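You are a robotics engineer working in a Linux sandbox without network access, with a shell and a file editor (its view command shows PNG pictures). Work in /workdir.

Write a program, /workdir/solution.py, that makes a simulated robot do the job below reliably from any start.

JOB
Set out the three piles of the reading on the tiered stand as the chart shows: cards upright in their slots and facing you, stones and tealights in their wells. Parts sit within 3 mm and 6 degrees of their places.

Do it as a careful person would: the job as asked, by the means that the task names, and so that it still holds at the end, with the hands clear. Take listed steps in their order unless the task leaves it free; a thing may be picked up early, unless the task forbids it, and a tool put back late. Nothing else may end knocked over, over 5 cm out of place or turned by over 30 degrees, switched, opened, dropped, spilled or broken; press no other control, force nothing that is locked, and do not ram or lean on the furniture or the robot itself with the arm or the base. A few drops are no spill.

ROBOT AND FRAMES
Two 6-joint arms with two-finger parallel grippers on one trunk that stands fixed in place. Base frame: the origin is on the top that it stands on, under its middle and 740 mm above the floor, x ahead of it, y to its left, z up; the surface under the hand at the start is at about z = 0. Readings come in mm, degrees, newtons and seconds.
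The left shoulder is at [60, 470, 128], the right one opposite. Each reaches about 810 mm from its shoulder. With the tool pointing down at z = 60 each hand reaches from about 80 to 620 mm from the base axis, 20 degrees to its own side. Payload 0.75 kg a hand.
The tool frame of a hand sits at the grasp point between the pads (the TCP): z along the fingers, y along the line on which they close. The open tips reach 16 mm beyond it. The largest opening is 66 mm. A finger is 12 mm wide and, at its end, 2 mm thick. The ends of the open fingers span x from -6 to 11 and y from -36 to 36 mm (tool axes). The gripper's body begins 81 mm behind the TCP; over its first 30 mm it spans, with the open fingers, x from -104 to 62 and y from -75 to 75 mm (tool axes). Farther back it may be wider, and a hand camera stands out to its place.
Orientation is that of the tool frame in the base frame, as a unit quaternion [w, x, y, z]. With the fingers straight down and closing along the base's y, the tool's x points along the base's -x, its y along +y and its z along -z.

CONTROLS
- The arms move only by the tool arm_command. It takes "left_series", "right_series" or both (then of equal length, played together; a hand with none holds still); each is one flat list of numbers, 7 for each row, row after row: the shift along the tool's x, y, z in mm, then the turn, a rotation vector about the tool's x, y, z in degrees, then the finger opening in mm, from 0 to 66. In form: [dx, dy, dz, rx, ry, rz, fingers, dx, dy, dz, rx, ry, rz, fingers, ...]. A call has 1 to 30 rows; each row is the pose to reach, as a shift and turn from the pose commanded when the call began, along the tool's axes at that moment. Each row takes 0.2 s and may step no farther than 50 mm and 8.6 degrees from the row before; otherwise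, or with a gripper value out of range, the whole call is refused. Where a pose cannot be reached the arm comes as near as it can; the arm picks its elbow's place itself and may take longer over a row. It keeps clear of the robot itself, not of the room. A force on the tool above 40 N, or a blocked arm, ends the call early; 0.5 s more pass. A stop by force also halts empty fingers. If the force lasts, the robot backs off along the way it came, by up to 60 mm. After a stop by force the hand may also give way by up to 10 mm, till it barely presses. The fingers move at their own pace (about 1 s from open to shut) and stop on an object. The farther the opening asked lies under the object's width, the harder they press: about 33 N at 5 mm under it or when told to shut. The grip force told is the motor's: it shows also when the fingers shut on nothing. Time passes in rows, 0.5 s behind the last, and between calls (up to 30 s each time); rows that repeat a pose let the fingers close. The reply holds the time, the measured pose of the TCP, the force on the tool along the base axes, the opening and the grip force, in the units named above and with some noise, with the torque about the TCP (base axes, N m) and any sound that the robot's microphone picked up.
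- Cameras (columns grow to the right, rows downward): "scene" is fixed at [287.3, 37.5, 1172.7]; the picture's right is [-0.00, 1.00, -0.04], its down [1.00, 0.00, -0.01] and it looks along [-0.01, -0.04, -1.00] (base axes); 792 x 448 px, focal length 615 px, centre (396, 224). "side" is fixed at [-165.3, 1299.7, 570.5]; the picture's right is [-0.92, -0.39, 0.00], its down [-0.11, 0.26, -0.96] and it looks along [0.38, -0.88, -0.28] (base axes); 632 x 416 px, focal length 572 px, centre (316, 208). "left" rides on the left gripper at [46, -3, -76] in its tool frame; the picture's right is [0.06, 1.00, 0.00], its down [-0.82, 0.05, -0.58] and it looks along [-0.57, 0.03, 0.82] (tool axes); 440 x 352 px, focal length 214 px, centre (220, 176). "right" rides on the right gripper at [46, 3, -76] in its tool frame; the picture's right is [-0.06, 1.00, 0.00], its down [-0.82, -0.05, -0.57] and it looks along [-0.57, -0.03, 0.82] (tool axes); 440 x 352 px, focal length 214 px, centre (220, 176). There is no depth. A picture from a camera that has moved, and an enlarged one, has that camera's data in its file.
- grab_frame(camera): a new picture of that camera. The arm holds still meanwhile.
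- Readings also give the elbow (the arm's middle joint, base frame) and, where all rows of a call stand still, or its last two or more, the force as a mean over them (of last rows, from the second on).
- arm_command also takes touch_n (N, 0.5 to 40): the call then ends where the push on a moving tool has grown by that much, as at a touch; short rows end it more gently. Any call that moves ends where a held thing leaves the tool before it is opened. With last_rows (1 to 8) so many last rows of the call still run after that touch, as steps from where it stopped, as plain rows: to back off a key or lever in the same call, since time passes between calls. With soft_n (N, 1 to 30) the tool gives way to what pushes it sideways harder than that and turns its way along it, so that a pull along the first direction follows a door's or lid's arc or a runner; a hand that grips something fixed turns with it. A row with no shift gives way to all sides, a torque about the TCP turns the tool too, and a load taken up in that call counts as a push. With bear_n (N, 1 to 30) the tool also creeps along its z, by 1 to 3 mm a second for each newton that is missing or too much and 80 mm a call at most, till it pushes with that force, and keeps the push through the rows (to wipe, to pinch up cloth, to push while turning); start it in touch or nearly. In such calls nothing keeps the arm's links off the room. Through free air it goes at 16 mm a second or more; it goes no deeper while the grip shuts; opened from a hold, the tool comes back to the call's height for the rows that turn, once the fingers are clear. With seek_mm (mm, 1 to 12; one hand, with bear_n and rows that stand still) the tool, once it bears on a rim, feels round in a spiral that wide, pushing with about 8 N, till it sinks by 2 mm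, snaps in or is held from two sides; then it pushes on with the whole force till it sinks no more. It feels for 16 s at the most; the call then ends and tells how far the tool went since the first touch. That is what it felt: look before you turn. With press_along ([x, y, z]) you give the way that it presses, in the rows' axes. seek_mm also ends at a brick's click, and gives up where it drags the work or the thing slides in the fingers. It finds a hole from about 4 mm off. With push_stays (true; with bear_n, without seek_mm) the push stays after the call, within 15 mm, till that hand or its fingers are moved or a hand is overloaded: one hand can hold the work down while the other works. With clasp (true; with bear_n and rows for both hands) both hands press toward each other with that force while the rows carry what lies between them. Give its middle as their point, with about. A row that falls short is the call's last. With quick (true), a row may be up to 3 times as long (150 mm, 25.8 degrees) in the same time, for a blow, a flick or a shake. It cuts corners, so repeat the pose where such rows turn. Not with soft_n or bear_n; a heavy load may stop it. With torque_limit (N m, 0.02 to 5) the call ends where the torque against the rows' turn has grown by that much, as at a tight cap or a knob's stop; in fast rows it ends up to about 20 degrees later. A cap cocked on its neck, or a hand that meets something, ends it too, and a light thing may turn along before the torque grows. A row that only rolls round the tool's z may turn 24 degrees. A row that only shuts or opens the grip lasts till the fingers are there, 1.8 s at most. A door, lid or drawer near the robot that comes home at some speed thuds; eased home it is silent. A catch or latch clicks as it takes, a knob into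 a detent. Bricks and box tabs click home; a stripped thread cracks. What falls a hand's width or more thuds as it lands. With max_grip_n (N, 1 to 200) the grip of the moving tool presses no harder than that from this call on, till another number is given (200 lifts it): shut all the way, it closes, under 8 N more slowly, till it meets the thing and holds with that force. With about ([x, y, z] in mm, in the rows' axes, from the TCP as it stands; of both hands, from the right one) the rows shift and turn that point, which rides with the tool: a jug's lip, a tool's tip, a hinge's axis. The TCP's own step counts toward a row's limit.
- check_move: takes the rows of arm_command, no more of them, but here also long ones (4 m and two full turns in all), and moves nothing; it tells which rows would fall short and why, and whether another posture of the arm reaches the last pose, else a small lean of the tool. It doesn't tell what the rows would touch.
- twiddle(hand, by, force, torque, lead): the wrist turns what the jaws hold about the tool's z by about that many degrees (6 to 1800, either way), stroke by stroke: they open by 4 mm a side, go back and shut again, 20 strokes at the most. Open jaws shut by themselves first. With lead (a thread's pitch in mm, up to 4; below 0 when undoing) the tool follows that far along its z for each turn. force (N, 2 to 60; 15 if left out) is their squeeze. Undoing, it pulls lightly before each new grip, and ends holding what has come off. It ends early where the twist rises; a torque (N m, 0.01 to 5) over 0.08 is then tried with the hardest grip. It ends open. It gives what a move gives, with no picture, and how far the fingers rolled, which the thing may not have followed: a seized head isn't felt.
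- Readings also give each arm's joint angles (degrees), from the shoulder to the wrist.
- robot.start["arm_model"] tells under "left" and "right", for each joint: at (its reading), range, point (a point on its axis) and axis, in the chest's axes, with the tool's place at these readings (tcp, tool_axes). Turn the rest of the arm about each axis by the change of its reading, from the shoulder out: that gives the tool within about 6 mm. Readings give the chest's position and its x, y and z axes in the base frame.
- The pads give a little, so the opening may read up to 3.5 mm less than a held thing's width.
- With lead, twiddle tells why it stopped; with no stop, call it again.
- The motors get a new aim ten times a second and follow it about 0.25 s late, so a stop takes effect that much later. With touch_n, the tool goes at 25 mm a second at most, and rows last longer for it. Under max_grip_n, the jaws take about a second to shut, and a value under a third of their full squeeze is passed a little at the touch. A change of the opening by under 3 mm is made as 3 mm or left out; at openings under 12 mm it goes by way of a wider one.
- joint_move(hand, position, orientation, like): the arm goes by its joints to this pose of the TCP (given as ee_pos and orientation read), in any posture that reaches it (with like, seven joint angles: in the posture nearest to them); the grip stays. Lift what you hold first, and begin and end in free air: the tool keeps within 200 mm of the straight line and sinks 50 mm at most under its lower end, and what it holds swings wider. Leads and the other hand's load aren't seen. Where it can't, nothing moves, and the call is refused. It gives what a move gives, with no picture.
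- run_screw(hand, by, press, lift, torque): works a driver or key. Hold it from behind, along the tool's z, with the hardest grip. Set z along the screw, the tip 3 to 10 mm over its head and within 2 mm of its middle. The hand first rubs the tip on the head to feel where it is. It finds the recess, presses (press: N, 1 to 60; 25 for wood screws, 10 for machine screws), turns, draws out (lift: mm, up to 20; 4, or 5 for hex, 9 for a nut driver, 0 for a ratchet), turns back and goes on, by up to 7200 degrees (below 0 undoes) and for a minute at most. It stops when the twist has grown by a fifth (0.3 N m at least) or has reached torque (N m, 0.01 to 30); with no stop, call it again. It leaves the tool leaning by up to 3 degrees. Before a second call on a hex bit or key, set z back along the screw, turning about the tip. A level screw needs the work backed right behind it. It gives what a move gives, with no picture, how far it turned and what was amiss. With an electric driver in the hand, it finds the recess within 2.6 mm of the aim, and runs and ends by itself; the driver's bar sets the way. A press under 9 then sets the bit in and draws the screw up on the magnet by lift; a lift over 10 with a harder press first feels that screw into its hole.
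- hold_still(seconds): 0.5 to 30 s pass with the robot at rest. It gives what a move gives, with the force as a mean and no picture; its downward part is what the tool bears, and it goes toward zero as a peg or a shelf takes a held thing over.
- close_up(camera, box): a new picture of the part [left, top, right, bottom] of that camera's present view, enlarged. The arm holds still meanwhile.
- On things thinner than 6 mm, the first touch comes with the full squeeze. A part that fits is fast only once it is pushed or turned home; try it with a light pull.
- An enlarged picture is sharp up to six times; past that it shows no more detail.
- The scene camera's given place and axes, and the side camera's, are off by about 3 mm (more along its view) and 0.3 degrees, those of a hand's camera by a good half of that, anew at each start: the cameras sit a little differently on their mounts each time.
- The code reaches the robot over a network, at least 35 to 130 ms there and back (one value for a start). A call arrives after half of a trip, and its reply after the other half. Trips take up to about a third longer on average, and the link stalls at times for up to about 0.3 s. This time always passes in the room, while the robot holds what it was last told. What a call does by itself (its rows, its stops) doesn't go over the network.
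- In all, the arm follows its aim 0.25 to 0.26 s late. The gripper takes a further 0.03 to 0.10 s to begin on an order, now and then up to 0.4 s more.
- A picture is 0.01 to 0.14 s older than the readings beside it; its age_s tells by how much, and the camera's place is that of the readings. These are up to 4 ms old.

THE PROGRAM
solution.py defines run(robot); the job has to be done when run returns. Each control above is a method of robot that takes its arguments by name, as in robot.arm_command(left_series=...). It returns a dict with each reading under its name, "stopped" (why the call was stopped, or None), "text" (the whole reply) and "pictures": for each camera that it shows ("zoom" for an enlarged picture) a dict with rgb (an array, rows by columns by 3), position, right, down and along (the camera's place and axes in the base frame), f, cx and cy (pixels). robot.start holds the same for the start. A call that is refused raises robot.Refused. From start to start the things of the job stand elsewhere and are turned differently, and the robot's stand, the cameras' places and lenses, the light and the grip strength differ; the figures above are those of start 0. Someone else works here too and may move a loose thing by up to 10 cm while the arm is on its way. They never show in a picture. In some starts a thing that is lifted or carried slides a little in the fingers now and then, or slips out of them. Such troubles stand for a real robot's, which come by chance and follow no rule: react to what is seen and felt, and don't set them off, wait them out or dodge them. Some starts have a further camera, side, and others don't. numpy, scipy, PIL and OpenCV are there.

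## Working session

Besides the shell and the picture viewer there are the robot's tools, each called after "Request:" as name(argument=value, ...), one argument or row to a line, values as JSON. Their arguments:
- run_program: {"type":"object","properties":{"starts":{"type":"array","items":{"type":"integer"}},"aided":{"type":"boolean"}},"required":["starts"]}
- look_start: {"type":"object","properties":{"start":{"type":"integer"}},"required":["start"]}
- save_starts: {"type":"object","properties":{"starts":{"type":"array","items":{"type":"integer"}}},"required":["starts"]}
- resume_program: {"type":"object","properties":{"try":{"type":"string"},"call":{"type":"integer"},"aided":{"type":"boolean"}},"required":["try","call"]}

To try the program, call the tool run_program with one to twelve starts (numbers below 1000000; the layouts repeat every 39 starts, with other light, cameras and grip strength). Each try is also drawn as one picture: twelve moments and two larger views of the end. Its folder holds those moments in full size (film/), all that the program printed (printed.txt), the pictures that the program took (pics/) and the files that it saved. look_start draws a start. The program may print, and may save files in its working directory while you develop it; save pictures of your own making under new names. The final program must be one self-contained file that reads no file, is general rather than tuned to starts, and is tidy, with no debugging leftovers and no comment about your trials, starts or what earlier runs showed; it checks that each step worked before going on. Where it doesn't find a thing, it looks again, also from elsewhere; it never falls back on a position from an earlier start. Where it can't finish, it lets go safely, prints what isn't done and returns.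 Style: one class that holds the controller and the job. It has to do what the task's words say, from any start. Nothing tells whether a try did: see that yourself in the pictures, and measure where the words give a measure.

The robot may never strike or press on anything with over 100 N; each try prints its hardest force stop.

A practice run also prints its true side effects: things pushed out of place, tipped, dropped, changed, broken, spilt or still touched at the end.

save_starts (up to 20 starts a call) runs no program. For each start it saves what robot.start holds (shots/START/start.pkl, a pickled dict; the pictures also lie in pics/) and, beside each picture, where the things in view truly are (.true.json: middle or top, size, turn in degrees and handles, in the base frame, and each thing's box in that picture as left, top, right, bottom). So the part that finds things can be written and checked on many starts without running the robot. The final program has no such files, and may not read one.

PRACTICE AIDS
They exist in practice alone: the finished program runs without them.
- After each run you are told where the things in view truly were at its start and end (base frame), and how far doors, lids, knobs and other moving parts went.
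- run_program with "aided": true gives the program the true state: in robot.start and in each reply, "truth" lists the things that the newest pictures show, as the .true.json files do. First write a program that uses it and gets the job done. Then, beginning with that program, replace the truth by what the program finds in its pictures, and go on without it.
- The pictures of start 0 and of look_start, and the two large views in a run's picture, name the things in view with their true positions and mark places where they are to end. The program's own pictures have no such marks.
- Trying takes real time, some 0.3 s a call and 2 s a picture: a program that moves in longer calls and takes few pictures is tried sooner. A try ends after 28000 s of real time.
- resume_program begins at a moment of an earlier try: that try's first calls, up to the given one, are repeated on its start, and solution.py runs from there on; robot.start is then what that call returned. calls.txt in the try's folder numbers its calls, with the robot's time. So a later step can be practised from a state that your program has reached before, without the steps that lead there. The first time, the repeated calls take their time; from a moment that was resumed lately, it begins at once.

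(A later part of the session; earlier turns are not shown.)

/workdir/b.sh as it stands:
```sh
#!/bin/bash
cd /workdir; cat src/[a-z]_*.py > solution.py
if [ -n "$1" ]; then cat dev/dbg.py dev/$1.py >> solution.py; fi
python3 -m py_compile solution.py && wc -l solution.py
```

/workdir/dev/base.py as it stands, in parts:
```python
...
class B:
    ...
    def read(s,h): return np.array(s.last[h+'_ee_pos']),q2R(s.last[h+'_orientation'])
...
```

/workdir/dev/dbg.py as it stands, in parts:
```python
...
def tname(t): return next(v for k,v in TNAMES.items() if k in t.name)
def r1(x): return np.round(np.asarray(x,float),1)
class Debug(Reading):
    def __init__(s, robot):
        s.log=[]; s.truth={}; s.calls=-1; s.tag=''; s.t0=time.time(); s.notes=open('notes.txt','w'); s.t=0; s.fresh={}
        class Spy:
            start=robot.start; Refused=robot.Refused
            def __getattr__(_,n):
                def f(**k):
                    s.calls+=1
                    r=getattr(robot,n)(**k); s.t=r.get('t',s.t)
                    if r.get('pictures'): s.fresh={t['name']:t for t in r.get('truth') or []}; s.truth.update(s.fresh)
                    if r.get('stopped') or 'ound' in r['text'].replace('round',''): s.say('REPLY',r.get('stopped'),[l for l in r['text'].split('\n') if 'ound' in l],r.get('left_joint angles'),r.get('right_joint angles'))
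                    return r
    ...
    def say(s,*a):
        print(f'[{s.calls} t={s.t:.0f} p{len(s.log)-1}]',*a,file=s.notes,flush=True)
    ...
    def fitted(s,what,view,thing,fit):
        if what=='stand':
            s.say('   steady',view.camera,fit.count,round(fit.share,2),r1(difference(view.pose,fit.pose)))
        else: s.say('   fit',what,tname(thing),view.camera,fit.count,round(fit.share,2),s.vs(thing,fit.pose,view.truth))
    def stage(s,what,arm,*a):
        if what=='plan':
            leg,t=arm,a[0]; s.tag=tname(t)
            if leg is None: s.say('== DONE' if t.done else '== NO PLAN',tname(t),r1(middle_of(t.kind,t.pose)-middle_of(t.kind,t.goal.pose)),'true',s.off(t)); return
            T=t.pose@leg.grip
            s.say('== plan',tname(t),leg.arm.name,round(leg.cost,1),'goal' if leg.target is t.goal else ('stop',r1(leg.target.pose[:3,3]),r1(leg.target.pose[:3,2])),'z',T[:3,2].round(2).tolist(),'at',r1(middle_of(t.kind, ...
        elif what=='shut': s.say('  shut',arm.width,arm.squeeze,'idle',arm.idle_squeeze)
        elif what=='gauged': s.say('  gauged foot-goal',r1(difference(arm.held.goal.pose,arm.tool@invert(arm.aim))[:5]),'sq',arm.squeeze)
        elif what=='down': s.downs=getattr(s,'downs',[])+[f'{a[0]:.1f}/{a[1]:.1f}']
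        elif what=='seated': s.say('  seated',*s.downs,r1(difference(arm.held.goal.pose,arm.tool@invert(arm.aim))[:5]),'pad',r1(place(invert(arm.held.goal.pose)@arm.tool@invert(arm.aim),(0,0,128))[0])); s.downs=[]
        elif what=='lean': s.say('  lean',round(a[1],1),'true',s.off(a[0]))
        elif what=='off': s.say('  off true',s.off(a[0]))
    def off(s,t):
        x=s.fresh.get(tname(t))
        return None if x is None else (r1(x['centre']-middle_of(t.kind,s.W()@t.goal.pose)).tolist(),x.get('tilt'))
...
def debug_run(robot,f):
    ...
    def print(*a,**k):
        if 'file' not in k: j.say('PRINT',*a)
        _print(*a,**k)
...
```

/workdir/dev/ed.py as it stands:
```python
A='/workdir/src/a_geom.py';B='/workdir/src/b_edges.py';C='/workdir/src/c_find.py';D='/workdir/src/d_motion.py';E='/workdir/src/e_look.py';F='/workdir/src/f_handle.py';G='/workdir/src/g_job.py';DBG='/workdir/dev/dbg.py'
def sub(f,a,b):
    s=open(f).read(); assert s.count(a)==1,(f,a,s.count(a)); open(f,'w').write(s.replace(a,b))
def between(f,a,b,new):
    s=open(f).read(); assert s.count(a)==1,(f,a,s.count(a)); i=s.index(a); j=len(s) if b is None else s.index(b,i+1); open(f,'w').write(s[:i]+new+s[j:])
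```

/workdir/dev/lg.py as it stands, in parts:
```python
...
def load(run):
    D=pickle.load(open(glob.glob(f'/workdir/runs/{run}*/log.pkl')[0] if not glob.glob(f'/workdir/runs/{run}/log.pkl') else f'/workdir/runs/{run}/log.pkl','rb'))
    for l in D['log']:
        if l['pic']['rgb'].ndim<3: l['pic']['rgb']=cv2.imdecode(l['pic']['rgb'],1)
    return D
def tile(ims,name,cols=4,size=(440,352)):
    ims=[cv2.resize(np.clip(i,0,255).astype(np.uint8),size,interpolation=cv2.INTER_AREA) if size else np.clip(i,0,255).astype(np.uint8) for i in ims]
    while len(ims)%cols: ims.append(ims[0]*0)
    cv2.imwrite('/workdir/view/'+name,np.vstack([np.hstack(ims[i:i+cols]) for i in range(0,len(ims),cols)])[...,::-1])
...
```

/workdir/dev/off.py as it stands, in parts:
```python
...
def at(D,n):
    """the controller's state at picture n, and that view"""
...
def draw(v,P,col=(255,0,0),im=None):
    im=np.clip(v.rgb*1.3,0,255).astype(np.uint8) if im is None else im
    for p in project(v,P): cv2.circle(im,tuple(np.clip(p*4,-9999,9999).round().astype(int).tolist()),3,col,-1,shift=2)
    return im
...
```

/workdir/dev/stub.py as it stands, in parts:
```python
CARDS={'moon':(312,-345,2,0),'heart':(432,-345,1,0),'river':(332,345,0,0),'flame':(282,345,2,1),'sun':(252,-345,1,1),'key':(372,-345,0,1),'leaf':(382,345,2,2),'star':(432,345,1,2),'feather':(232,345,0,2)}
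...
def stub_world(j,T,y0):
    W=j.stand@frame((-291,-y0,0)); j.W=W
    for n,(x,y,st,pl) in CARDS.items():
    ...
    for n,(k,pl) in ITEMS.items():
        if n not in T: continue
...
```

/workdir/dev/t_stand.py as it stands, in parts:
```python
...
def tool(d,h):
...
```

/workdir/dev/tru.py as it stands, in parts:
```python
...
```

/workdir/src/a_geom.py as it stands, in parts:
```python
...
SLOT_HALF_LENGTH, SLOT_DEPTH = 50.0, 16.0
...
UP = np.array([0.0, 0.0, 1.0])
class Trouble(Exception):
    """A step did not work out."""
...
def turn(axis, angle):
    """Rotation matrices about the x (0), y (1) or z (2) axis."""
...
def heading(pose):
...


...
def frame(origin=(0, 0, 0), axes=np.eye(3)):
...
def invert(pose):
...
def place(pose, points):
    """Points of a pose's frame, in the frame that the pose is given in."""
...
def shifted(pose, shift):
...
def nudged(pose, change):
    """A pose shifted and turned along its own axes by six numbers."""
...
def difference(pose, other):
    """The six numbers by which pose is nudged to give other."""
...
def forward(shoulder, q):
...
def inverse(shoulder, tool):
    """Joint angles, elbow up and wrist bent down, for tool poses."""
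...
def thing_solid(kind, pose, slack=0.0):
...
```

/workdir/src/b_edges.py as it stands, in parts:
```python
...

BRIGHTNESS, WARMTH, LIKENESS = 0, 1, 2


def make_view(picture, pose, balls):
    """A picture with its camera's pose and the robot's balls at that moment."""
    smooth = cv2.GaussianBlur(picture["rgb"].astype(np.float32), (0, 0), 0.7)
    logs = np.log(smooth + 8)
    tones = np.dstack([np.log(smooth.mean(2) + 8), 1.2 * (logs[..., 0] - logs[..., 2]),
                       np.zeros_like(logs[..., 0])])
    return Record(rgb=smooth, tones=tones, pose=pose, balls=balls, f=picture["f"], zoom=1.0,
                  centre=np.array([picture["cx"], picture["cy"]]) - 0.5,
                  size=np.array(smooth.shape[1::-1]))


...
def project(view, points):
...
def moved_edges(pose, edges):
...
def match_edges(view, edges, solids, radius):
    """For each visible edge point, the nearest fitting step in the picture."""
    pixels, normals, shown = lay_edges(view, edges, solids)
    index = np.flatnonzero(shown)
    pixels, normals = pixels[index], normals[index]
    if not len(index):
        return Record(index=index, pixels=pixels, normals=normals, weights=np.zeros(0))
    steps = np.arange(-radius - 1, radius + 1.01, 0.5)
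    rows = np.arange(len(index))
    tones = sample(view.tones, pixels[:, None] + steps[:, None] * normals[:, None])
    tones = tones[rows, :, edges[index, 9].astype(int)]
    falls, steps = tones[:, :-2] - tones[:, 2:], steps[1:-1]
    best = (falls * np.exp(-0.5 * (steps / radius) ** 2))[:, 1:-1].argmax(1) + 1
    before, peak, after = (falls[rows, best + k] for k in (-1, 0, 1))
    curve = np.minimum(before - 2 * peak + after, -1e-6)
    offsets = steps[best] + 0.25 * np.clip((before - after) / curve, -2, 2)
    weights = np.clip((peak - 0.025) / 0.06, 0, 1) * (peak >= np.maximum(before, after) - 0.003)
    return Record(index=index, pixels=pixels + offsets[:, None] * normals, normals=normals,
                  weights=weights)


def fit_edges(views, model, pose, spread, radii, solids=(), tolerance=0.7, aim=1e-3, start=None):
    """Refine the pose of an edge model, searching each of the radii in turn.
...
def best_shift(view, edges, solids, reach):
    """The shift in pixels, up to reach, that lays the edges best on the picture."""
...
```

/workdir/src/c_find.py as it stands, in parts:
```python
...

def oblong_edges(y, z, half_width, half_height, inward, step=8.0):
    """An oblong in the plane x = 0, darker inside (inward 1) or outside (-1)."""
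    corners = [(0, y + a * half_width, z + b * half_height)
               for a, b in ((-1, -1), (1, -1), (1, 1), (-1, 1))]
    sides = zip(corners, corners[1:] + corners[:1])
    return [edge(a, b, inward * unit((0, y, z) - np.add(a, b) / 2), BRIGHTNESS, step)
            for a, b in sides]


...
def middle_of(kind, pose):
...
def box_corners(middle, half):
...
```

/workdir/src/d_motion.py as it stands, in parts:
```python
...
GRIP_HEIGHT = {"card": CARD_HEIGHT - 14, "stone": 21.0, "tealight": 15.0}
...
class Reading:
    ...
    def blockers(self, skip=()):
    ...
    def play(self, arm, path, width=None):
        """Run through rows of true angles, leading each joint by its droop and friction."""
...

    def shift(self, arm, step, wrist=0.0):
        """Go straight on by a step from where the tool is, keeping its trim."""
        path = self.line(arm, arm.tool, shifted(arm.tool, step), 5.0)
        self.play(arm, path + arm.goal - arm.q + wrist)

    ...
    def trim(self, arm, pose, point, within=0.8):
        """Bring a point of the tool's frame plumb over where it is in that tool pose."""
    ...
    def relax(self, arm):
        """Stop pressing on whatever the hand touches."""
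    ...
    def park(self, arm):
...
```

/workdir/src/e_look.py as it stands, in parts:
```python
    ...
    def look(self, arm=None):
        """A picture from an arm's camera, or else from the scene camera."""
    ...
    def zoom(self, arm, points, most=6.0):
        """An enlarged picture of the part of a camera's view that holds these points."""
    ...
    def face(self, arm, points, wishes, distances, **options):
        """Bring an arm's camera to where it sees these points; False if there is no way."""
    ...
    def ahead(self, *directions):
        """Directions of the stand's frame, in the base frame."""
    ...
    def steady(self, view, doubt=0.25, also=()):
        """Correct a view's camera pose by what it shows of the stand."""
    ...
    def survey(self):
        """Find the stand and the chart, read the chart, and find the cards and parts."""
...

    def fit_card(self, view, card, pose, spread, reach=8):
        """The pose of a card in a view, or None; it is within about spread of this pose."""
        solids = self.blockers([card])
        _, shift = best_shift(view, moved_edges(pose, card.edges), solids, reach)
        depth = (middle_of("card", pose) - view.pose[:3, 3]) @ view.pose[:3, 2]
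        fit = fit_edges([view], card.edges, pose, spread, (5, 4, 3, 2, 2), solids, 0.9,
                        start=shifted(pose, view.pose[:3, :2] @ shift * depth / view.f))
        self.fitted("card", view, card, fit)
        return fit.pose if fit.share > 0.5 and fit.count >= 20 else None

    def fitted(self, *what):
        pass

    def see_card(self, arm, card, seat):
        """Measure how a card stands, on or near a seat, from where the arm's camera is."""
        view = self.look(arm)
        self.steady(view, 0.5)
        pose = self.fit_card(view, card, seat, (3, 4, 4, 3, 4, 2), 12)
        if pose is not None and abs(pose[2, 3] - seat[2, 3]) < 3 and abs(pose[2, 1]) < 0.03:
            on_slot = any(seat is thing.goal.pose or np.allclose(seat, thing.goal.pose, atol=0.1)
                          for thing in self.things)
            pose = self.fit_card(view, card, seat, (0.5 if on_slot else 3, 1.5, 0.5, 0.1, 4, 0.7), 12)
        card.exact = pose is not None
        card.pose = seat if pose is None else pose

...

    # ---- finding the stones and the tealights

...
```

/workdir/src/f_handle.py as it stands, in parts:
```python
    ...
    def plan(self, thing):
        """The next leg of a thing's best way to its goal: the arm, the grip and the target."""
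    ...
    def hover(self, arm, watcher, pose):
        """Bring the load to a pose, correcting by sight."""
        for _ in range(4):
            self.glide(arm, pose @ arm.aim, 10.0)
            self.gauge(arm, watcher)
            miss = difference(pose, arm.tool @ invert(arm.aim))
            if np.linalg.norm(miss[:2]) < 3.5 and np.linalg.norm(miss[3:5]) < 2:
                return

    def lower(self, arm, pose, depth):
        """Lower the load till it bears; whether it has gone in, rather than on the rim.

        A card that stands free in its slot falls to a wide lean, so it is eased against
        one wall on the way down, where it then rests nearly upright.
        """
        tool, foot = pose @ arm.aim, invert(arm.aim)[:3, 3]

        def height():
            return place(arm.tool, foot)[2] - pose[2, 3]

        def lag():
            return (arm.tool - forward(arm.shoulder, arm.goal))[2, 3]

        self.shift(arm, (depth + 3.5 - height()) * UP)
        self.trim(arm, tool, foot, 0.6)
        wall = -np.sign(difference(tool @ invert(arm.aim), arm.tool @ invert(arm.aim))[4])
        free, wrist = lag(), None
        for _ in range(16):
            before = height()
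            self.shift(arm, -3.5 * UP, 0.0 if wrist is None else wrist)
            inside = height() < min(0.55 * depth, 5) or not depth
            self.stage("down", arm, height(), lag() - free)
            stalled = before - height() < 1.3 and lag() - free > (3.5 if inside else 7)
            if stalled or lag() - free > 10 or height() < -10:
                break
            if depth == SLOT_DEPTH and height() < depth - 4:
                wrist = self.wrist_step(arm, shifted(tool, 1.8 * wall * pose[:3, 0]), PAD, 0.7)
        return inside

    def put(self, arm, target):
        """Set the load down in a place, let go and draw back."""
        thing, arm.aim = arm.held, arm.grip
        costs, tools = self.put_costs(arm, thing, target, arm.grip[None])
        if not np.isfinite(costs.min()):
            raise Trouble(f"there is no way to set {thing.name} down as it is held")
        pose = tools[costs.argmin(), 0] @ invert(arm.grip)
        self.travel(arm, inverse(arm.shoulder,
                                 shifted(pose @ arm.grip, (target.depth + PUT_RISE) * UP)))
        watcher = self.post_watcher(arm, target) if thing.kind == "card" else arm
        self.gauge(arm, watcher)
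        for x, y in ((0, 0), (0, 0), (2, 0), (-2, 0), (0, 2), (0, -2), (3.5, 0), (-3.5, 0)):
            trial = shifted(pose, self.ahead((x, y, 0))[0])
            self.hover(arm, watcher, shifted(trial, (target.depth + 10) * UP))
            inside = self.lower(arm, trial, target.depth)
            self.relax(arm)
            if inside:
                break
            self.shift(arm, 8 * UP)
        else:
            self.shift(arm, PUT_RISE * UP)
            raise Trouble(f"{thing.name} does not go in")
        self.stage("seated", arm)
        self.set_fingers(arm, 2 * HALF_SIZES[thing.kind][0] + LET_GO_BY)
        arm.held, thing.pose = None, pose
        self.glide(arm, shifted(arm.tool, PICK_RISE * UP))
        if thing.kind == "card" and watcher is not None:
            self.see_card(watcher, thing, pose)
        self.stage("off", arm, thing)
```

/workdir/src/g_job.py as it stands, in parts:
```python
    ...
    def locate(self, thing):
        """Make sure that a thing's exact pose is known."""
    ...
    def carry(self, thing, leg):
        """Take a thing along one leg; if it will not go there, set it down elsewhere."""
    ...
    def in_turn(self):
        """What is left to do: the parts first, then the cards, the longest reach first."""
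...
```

```bash
cd /workdir && cat > dev/t18.py <<'E'
exec(open('/workdir/dev/off.py').read())
ims=[]
for run,n in (('019_start13',135),('019_start7',124),('019_start13',127),('019_start7',91)):
    D=load(run);j,v=at(D,n);arm=next(a for a in j.arms if a.held);card=arm.held
    pose=arm.tool@invert(arm.grip)
    j.steady(v,0.6,[thing_solid('card',pose,2.0)])
    p=j.fit_card(v,card,pose,(4,8,6,4,.8,.8),16)
    k=3;big=Record(**vars(v));big.f=v.f*k;c=project(v,middle_of('card',p)-20*UP).round().astype(int)
    pad=np.pad(v.rgb,((100,100),(100,100),(0,0)));big.rgb=cv2.resize(pad[c[1]+10:c[1]+190,c[0]+10:c[0]+190],None,fx=k,fy=k,interpolation=cv2.INTER_CUBIC)
    big.centre=(v.centre-c+90+.5)*k-.5
    im=np.clip(big.rgb*1.5,0,255).astype(np.uint8)
    o=np.vstack(oblong_edges(0,71,48.5,71,1))
    ims.append(draw(big,place(p,o[:,:3]),(0,255,255),im))
tile(ims,'m.png',2,None)
E
python3 dev/t18.py
```

```text
(no output)
```

View /workdir/view/m.png

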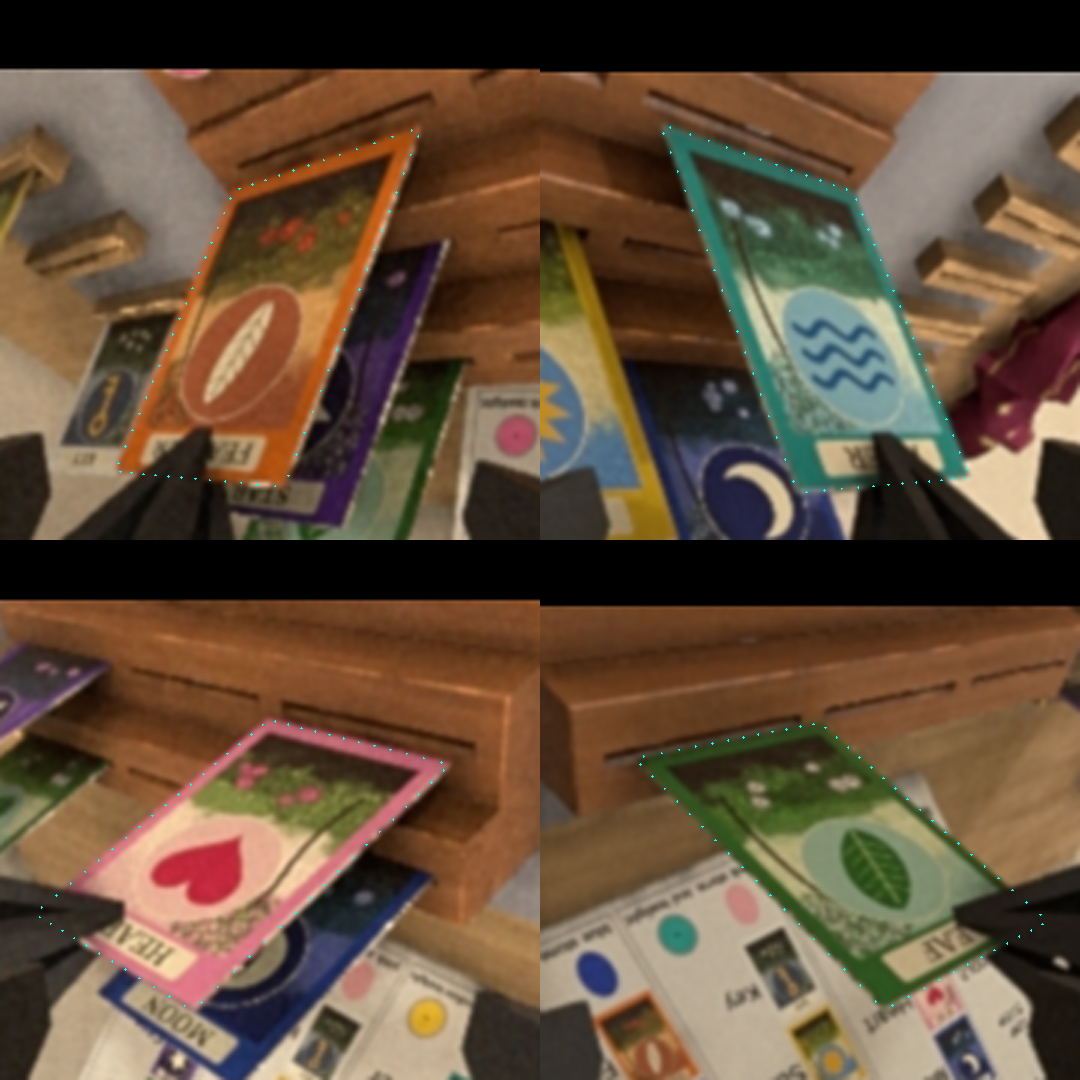

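```bash
cd /workdir && cat > dev/p1.py <<'E'
exec(open('/workdir/dev/ed.py').read())
sub(B,"BRIGHTNESS, WARMTH, LIKENESS = 0, 1, 2\n","""# An edge is a fall in one of the first three tones, or else any step in colour.
BRIGHTNESS, WARMTH, LIKENESS, GREENNESS, CONTRAST = range(5)
""")
sub(B,"""                       np.zeros_like(logs[..., 0])])""","""                       np.zeros_like(logs[..., 0]), 3 * (logs[..., 1] - logs.mean(2))])""")
sub(B,"""    tones = tones[rows, :, edges[index, 9].astype(int)]
    falls, steps = tones[:, :-2] - tones[:, 2:], steps[1:-1]
""","""    falls, steps = tones[:, :-2] - tones[:, 2:], steps[1:-1]
    contrast = np.linalg.norm(falls[..., [BRIGHTNESS, WARMTH, GREENNESS]], axis=-1)
    falls = np.dstack([falls, 0.7 * contrast])[rows, :, edges[index, 9].astype(int)]
""")
sub(C,"def oblong_edges(y, z, half_width, half_height, inward, step=8.0):","def oblong_edges(y, z, half_width, half_height, inward, step=8.0, tone=BRIGHTNESS):")
sub(C,"np.add(a, b) / 2), BRIGHTNESS, step)","np.add(a, b) / 2), tone, step)")
E
python3 dev/p1.py; cat > dev/t17.py <<'E'
exec(open('/workdir/dev/off.py').read())
def lean(j,p): return np.degrees(np.arcsin((j.stand[:3,0]@p[:3,2])))
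res=[];held=[]
OUT=np.vstack(oblong_edges(0,71,48.5,71,1,3.0,CONTRAST))
for run in sys.argv[1:]:
    D=load(run);L=D['log']
    for n,l in enumerate(L[:140]):
        if l['camera']=='scene' or not l['tag'].endswith('card'): continue
        t=(l['truth'] or {}).get(l['tag'])
        if t is None: continue
        if any(a['held'] for a in l['arms']):
            j,v=at(D,n);arm=next(a for a in j.arms if a.held);card=arm.held
            if arm.name==l['camera']: continue
            pose=arm.tool@invert(arm.grip)
            f=j.steady(v,0.6,[thing_solid('card',pose,2.0)])
            p=j.fit_card(v,card,pose,(4,8,6,4,.8,.8),16)
            if p is None: continue
            W=frame((291,round(j.stand[1,3]/50)*50,0))@invert(j.stand)
            fit=fit_edges([v],OUT,pose,(4,8,6,4,.8,.8),(2,1.5),j.blockers([card]),0.7,start=p)
            sg=np.array([1,arm.side,1])
            held.append(np.r_[(middle_of('card',W@p)-t['centre'])*sg,(middle_of('card',W@fit.pose)-t['centre'])*sg,fit.share,f.count,(W@fit.pose-W@p)[:3,3]*sg])
            continue
        if not any(a['held'] for a in L[n-1]['arms']): continue
        if t['centre'][2] not in (88,113,138) or t['tilt']!=0: continue
        j,v=at(D,n);card=next(c for c in j.things if tname(c)==l['tag'])
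        seat=card.goal.pose
        if abs(seat[1,3]-t['centre'][1])>20: continue
        card.pose=seat
        f=j.steady(v,0.5)
        out=[]
        for spread,aim in (((3,4,4,3,4,2),1e-3),((0.5,1.5,0.5,0.1,4,0.7),0.1)):
            best=fit_edges([v],card.edges,seat,spread,(5,4,3,2,2),j.blockers([card]),0.9,aim=aim)
            fit=fit_edges([v],OUT,seat,spread,(2,1.5),j.blockers([card]),0.7,aim=aim,start=best.pose)
            out+=[lean(j,best.pose),lean(j,fit.pose)]
        print(run,n,l['tag'][:6],l['camera'],'st',f.count,round(f.share,2),np.array(out),fit.count,round(fit.share,2))
        res.append(out)
print(np.sqrt((np.array(res)**2).mean(0)))
held=np.array(held);print(len(held));print(held.mean(0));print(held.std(0));print(np.abs(held).max(0))
E
python3 dev/t17.py 019_start13 019_start7 019_start0 019_start22
```

```text
019_start13 136 feathe left st 55 0.65 [0.82 1.82 0.83 0.83] 91 0.77
019_start7 92 leaf c right st 88 0.75 [-0.51 -0.1  -0.6  -0.52] 101 0.86
019_start7 100 moon c right st 45 0.87 [-0.48 -0.13 -0.39 -0.49] 95 0.81
019_start7 104 star c right st 96 0.81 [-0.1   0.18 -0.23 -0.11] 78 0.66
019_start7 112 feathe right st 190 0.75 [0.14 0.39 0.13 0.01] 73 0.62
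019_start7 116 flame  right st 37 0.77 [-0.26  0.18 -0.13 -0.25] 89 0.93
019_start7 120 sun ca left st 87 0.75 [ 0.25 -0.36  0.14 -0.03] 73 0.62
019_start7 125 river  right st 68 0.73 [-0.62 -0.5  -0.64 -0.44] 68 0.58
019_start0 98 moon c right st 55 0.82 [-0.53  0.25 -0.37 -0.38] 88 0.75
019_start0 105 leaf c right st 29 0.83 [-0.08  0.37  0.33  0.17] 80 0.68
019_start0 116 heart  left st 114 0.64 [ 0.12 -0.1  -0.05  0.25] 62 0.53
019_start22 113 star c left st 95 0.92 [ 0.24  0.78  0.25 -0.01] 94 0.8
019_start22 121 feathe left st 84 0.76 [0.54 1.25 0.47 0.46] 66 0.56
019_start22 136 moon c left st 62 0.52 [0.54 0.98 0.51 0.41] 83 0.7
[0.44 0.72 0.42 0.39]
84
[ 0.13 -1.32 -0.21  0.72 -0.15 -1.15  0.74 82.5   0.21  1.   -0.94]
[ 0.97  1.67  0.97  1.56  2.65  1.62  0.1  32.32  1.48  2.18  1.44]
[  2.65   5.31   3.27   4.16   7.76   5.1    0.96 169.     3.36   4.29   3.15]
```

```bash
cd /workdir && cat > dev/p1.py <<'E'
exec(open('/workdir/dev/ed.py').read())
between(E,"    def fit_card(self","    def fitted(self",'''    def fit_card(self, view, card, pose, spread, reach=8, leans=(0,)):
        """The pose of a card in a view, or None; it is within about spread of this pose."""
        solids, fits = self.blockers([card]), []
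        depth = (middle_of("card", pose) - view.pose[:3, 3]) @ view.pose[:3, 2]
        for lean in leans:
            start = nudged(pose, [0, 0, 0, 0, lean, 0])
            _, shift = best_shift(view, moved_edges(start, card.edges), solids, reach)
            fits.append(fit_edges([view], card.edges, pose, spread, (5, 4, 3, 2, 2), solids, 0.9,
                                  start=shifted(start, view.pose[:3, :2] @ shift * depth / view.f)))
        fit = max(fits, key=lambda fit: fit.count)
        self.fitted("card", view, card, fit)
        return fit.pose if fit.share > 0.5 and fit.count >= 20 else None

''')
between(E,"    def see_card(self","    # ---- finding the stones",'''    def see_card(self, arm, card):
        """Measure how a card stands where it was last known, from where the arm's camera is."""
        view = self.look(arm)
        self.steady(view, 0.5)
        seat, slack = frame(card.pose[:3, 3], turn(2, heading(card.pose))), 3.0
        for step, pile in product(range(3), range(3)):
            slot = self.slot(step, pile).pose
            if np.linalg.norm((seat - slot)[:2, 3]) < 10:
                seat, slack = slot, 0.5
        pose = self.fit_card(view, card, seat, (3, 4, 4, 3, 4, 2), 8, (-4.5, 0, 4.5))
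        if pose is not None and abs(pose[2, 3] - seat[2, 3]) < 6 and abs(pose[2, 1]) < 0.04:
            pose = self.fit_card(view, card, seat, (slack, 1.5, 0.5, 0.1, 4, 0.7), 6,
                                 [difference(seat, pose)[4]])
        card.exact = pose is not None
        card.pose = pose if card.exact else card.pose

    def measure_card(self, arm, card):
        """Look at the head of a standing card from close by."""
        points = place(card.pose, [(-3, y, z) for y in (-40, 0, 40) for z in (95, 118, 140)])
        for downs, distances in (((1.4, 2.0, 1.0), (210, 250, 300)), ((0.8, 1.1), (280, 330, 240))):
            wishes = self.ahead(*[(1, -arm.side * across, -down) for down in downs
                                  for across in (0, 0.5, -0.5, 1.0)])
            if self.face(arm, points, wishes, distances, skip=[card]):
                self.see_card(arm, card)
            if card.exact:
                return
        raise Trouble(f"{card.name} is not where it was")

''')
between(F,"    def lower(self","    def put(self",'''    def wall_step(self, arm, pose, wall):
        """A step of the joints that presses the held card flat against one wall of its slot,
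        or None if it is so."""
        held = arm.tool @ invert(arm.aim)
        foot, head = wall * self.press - place(invert(pose) @ held,
                                               [(0, 0, 0), GRIP_HEIGHT["card"] * UP])[:, 0]
        if abs(foot) < 1.2 and abs(head) < 0.6:
            return None
        change = np.array([foot, 0, 0, 0, np.degrees((head - foot) / GRIP_HEIGHT["card"]), 0])
        return inverse(arm.shoulder, nudged(held, 0.6 * change) @ arm.aim) - arm.q

    def lower(self, arm, pose, depth):
        """Lower the load till it bears; whether it has gone in, rather than on the rim.

        A card stays upright only if it is let go quite plumb, so it is laid flat against
        one wall of its slot first.
        """
        tool, foot = pose @ arm.aim, invert(arm.aim)[:3, 3]

        def height():
            return place(arm.tool, foot)[2] - pose[2, 3]

        def lag():
            return (arm.tool - forward(arm.shoulder, arm.goal))[2, 3]

        self.shift(arm, (depth + 3.5 - height()) * UP)
        self.trim(arm, tool, foot, 0.6)
        wall = -np.sign(difference(pose, arm.tool @ invert(arm.aim))[4])
        free, aside = lag(), None
        for _ in range(16):
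            before = height()
            self.shift(arm, -3.5 * UP, 0.0 if aside is None else aside)
            inside = height() < min(0.55 * depth, 5) or not depth
            self.stage("down", arm, height(), lag() - free)
            stalled = before - height() < 1.3 and lag() - free > (3.5 if inside else 7)
            if stalled or lag() - free > 10 or height() < -10:
                break
            if depth == SLOT_DEPTH and height() < depth - 6:
                aside = self.wall_step(arm, pose, wall)
        self.relax(arm)
        for _ in range(8 if inside and depth == SLOT_DEPTH else 0):
            aside = self.wall_step(arm, pose, wall)
            self.stage("wall", arm, pose, wall)
            if aside is None:
                break
            self.play(arm, [arm.goal + aside])
        return inside

''')
sub(F,"""            inside = self.lower(arm, trial, target.depth)
            self.relax(arm)
            if inside:
""","""            if self.lower(arm, trial, target.depth):
""")
sub(F,"self.see_card(watcher, thing, pose)","self.see_card(watcher, thing)")
sub(F,"""            if np.linalg.norm(miss[:2]) < 3.5 and np.linalg.norm(miss[3:5]) < 2:
                return
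""","""            if np.linalg.norm(miss[:2]) < 3.5 and np.linalg.norm(miss[3:5]) < 2:
                return
        if np.linalg.norm(miss[:3]) > 10:
            self.relax(arm)
            raise Trouble(f"something is in the way of {arm.held.name}")
""")
sub(D,"def shift(self, arm, step, wrist=0.0):","def shift(self, arm, step, aside=0.0):")
sub(D,"arm.goal - arm.q + wrist)","arm.goal - arm.q + aside)")
sub(DBG,"        elif what=='lean':","""        elif what=='wall':
            s.walls=getattr(s,'walls',[])+[r1(a[1]*place(invert(a[0])@arm.tool@invert(arm.aim),[(0,0,0),(0,0,128)])[:,0]).tolist()]; s.wall=a[1]
        elif what=='lean':""")
sub(DBG,"        elif what=='off': s.say('  off true',s.off(a[0]))","""        elif what=='off':
            s.say('  off true',s.off(a[0]),*(['wall',s.wall,r1(s.press),s.walls] if getattr(s,'walls',0) else [])); s.walls=[]""")
sub(DBG,"                    s.calls+=1\n","""                    s.calls+=1
                    if s.t>s.limit: raise KeyError('budget')
""")
sub(DBG,"class Debug(Reading):\n","class Debug(Reading):\n    limit=1700\n")
E
python3 dev/p1.py; cat > dev/exp4.py <<'E'
def cards_only(j):
    j.limit=1300
    rng=np.random.default_rng(int(abs(j.robot.start['left_ee_pos'][0])*10))
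    j.survey()
    def top():
        for a in j.arms: j.park(a)
        j.tag='top'; j.look(); j.zoom(None,place(j.stand,box_corners((0,0,60),(105,185,0))))
    cards=[t for t in j.in_turn() if t.kind=='card']
    for rnd in range(3):
        for c in cards:
            if c.pose is None: continue
            h=rng.uniform(0.8,3.5); j.press=np.array([h+rng.uniform(0.5,4),h])
            try:
                j.locate(c); leg=j.plan(c); j.stage('plan',leg,c)
                if leg: j.carry(c,leg)
            except Trouble as t:
                print(tname(c),t)
                if 'left the tool' in str(t) or 'slipped' in str(t) or 'not where' in str(t):
                    top(); print('   lies',j.fresh.get(tname(c))and{k:j.fresh[tname(c)].get(k) for k in('centre','yaw','tilt')},'call',j.calls); c.pose=None
        top()
        if j.t>1000: break
def run(robot): debug_run(robot,cards_only)
E
./b.sh exp4; free -m
```

```text
2026 solution.py
               total        used        free      shared  buff/cache   available
Mem:            3984         362        3209          13         642        3622
Swap:              0           0           0
```

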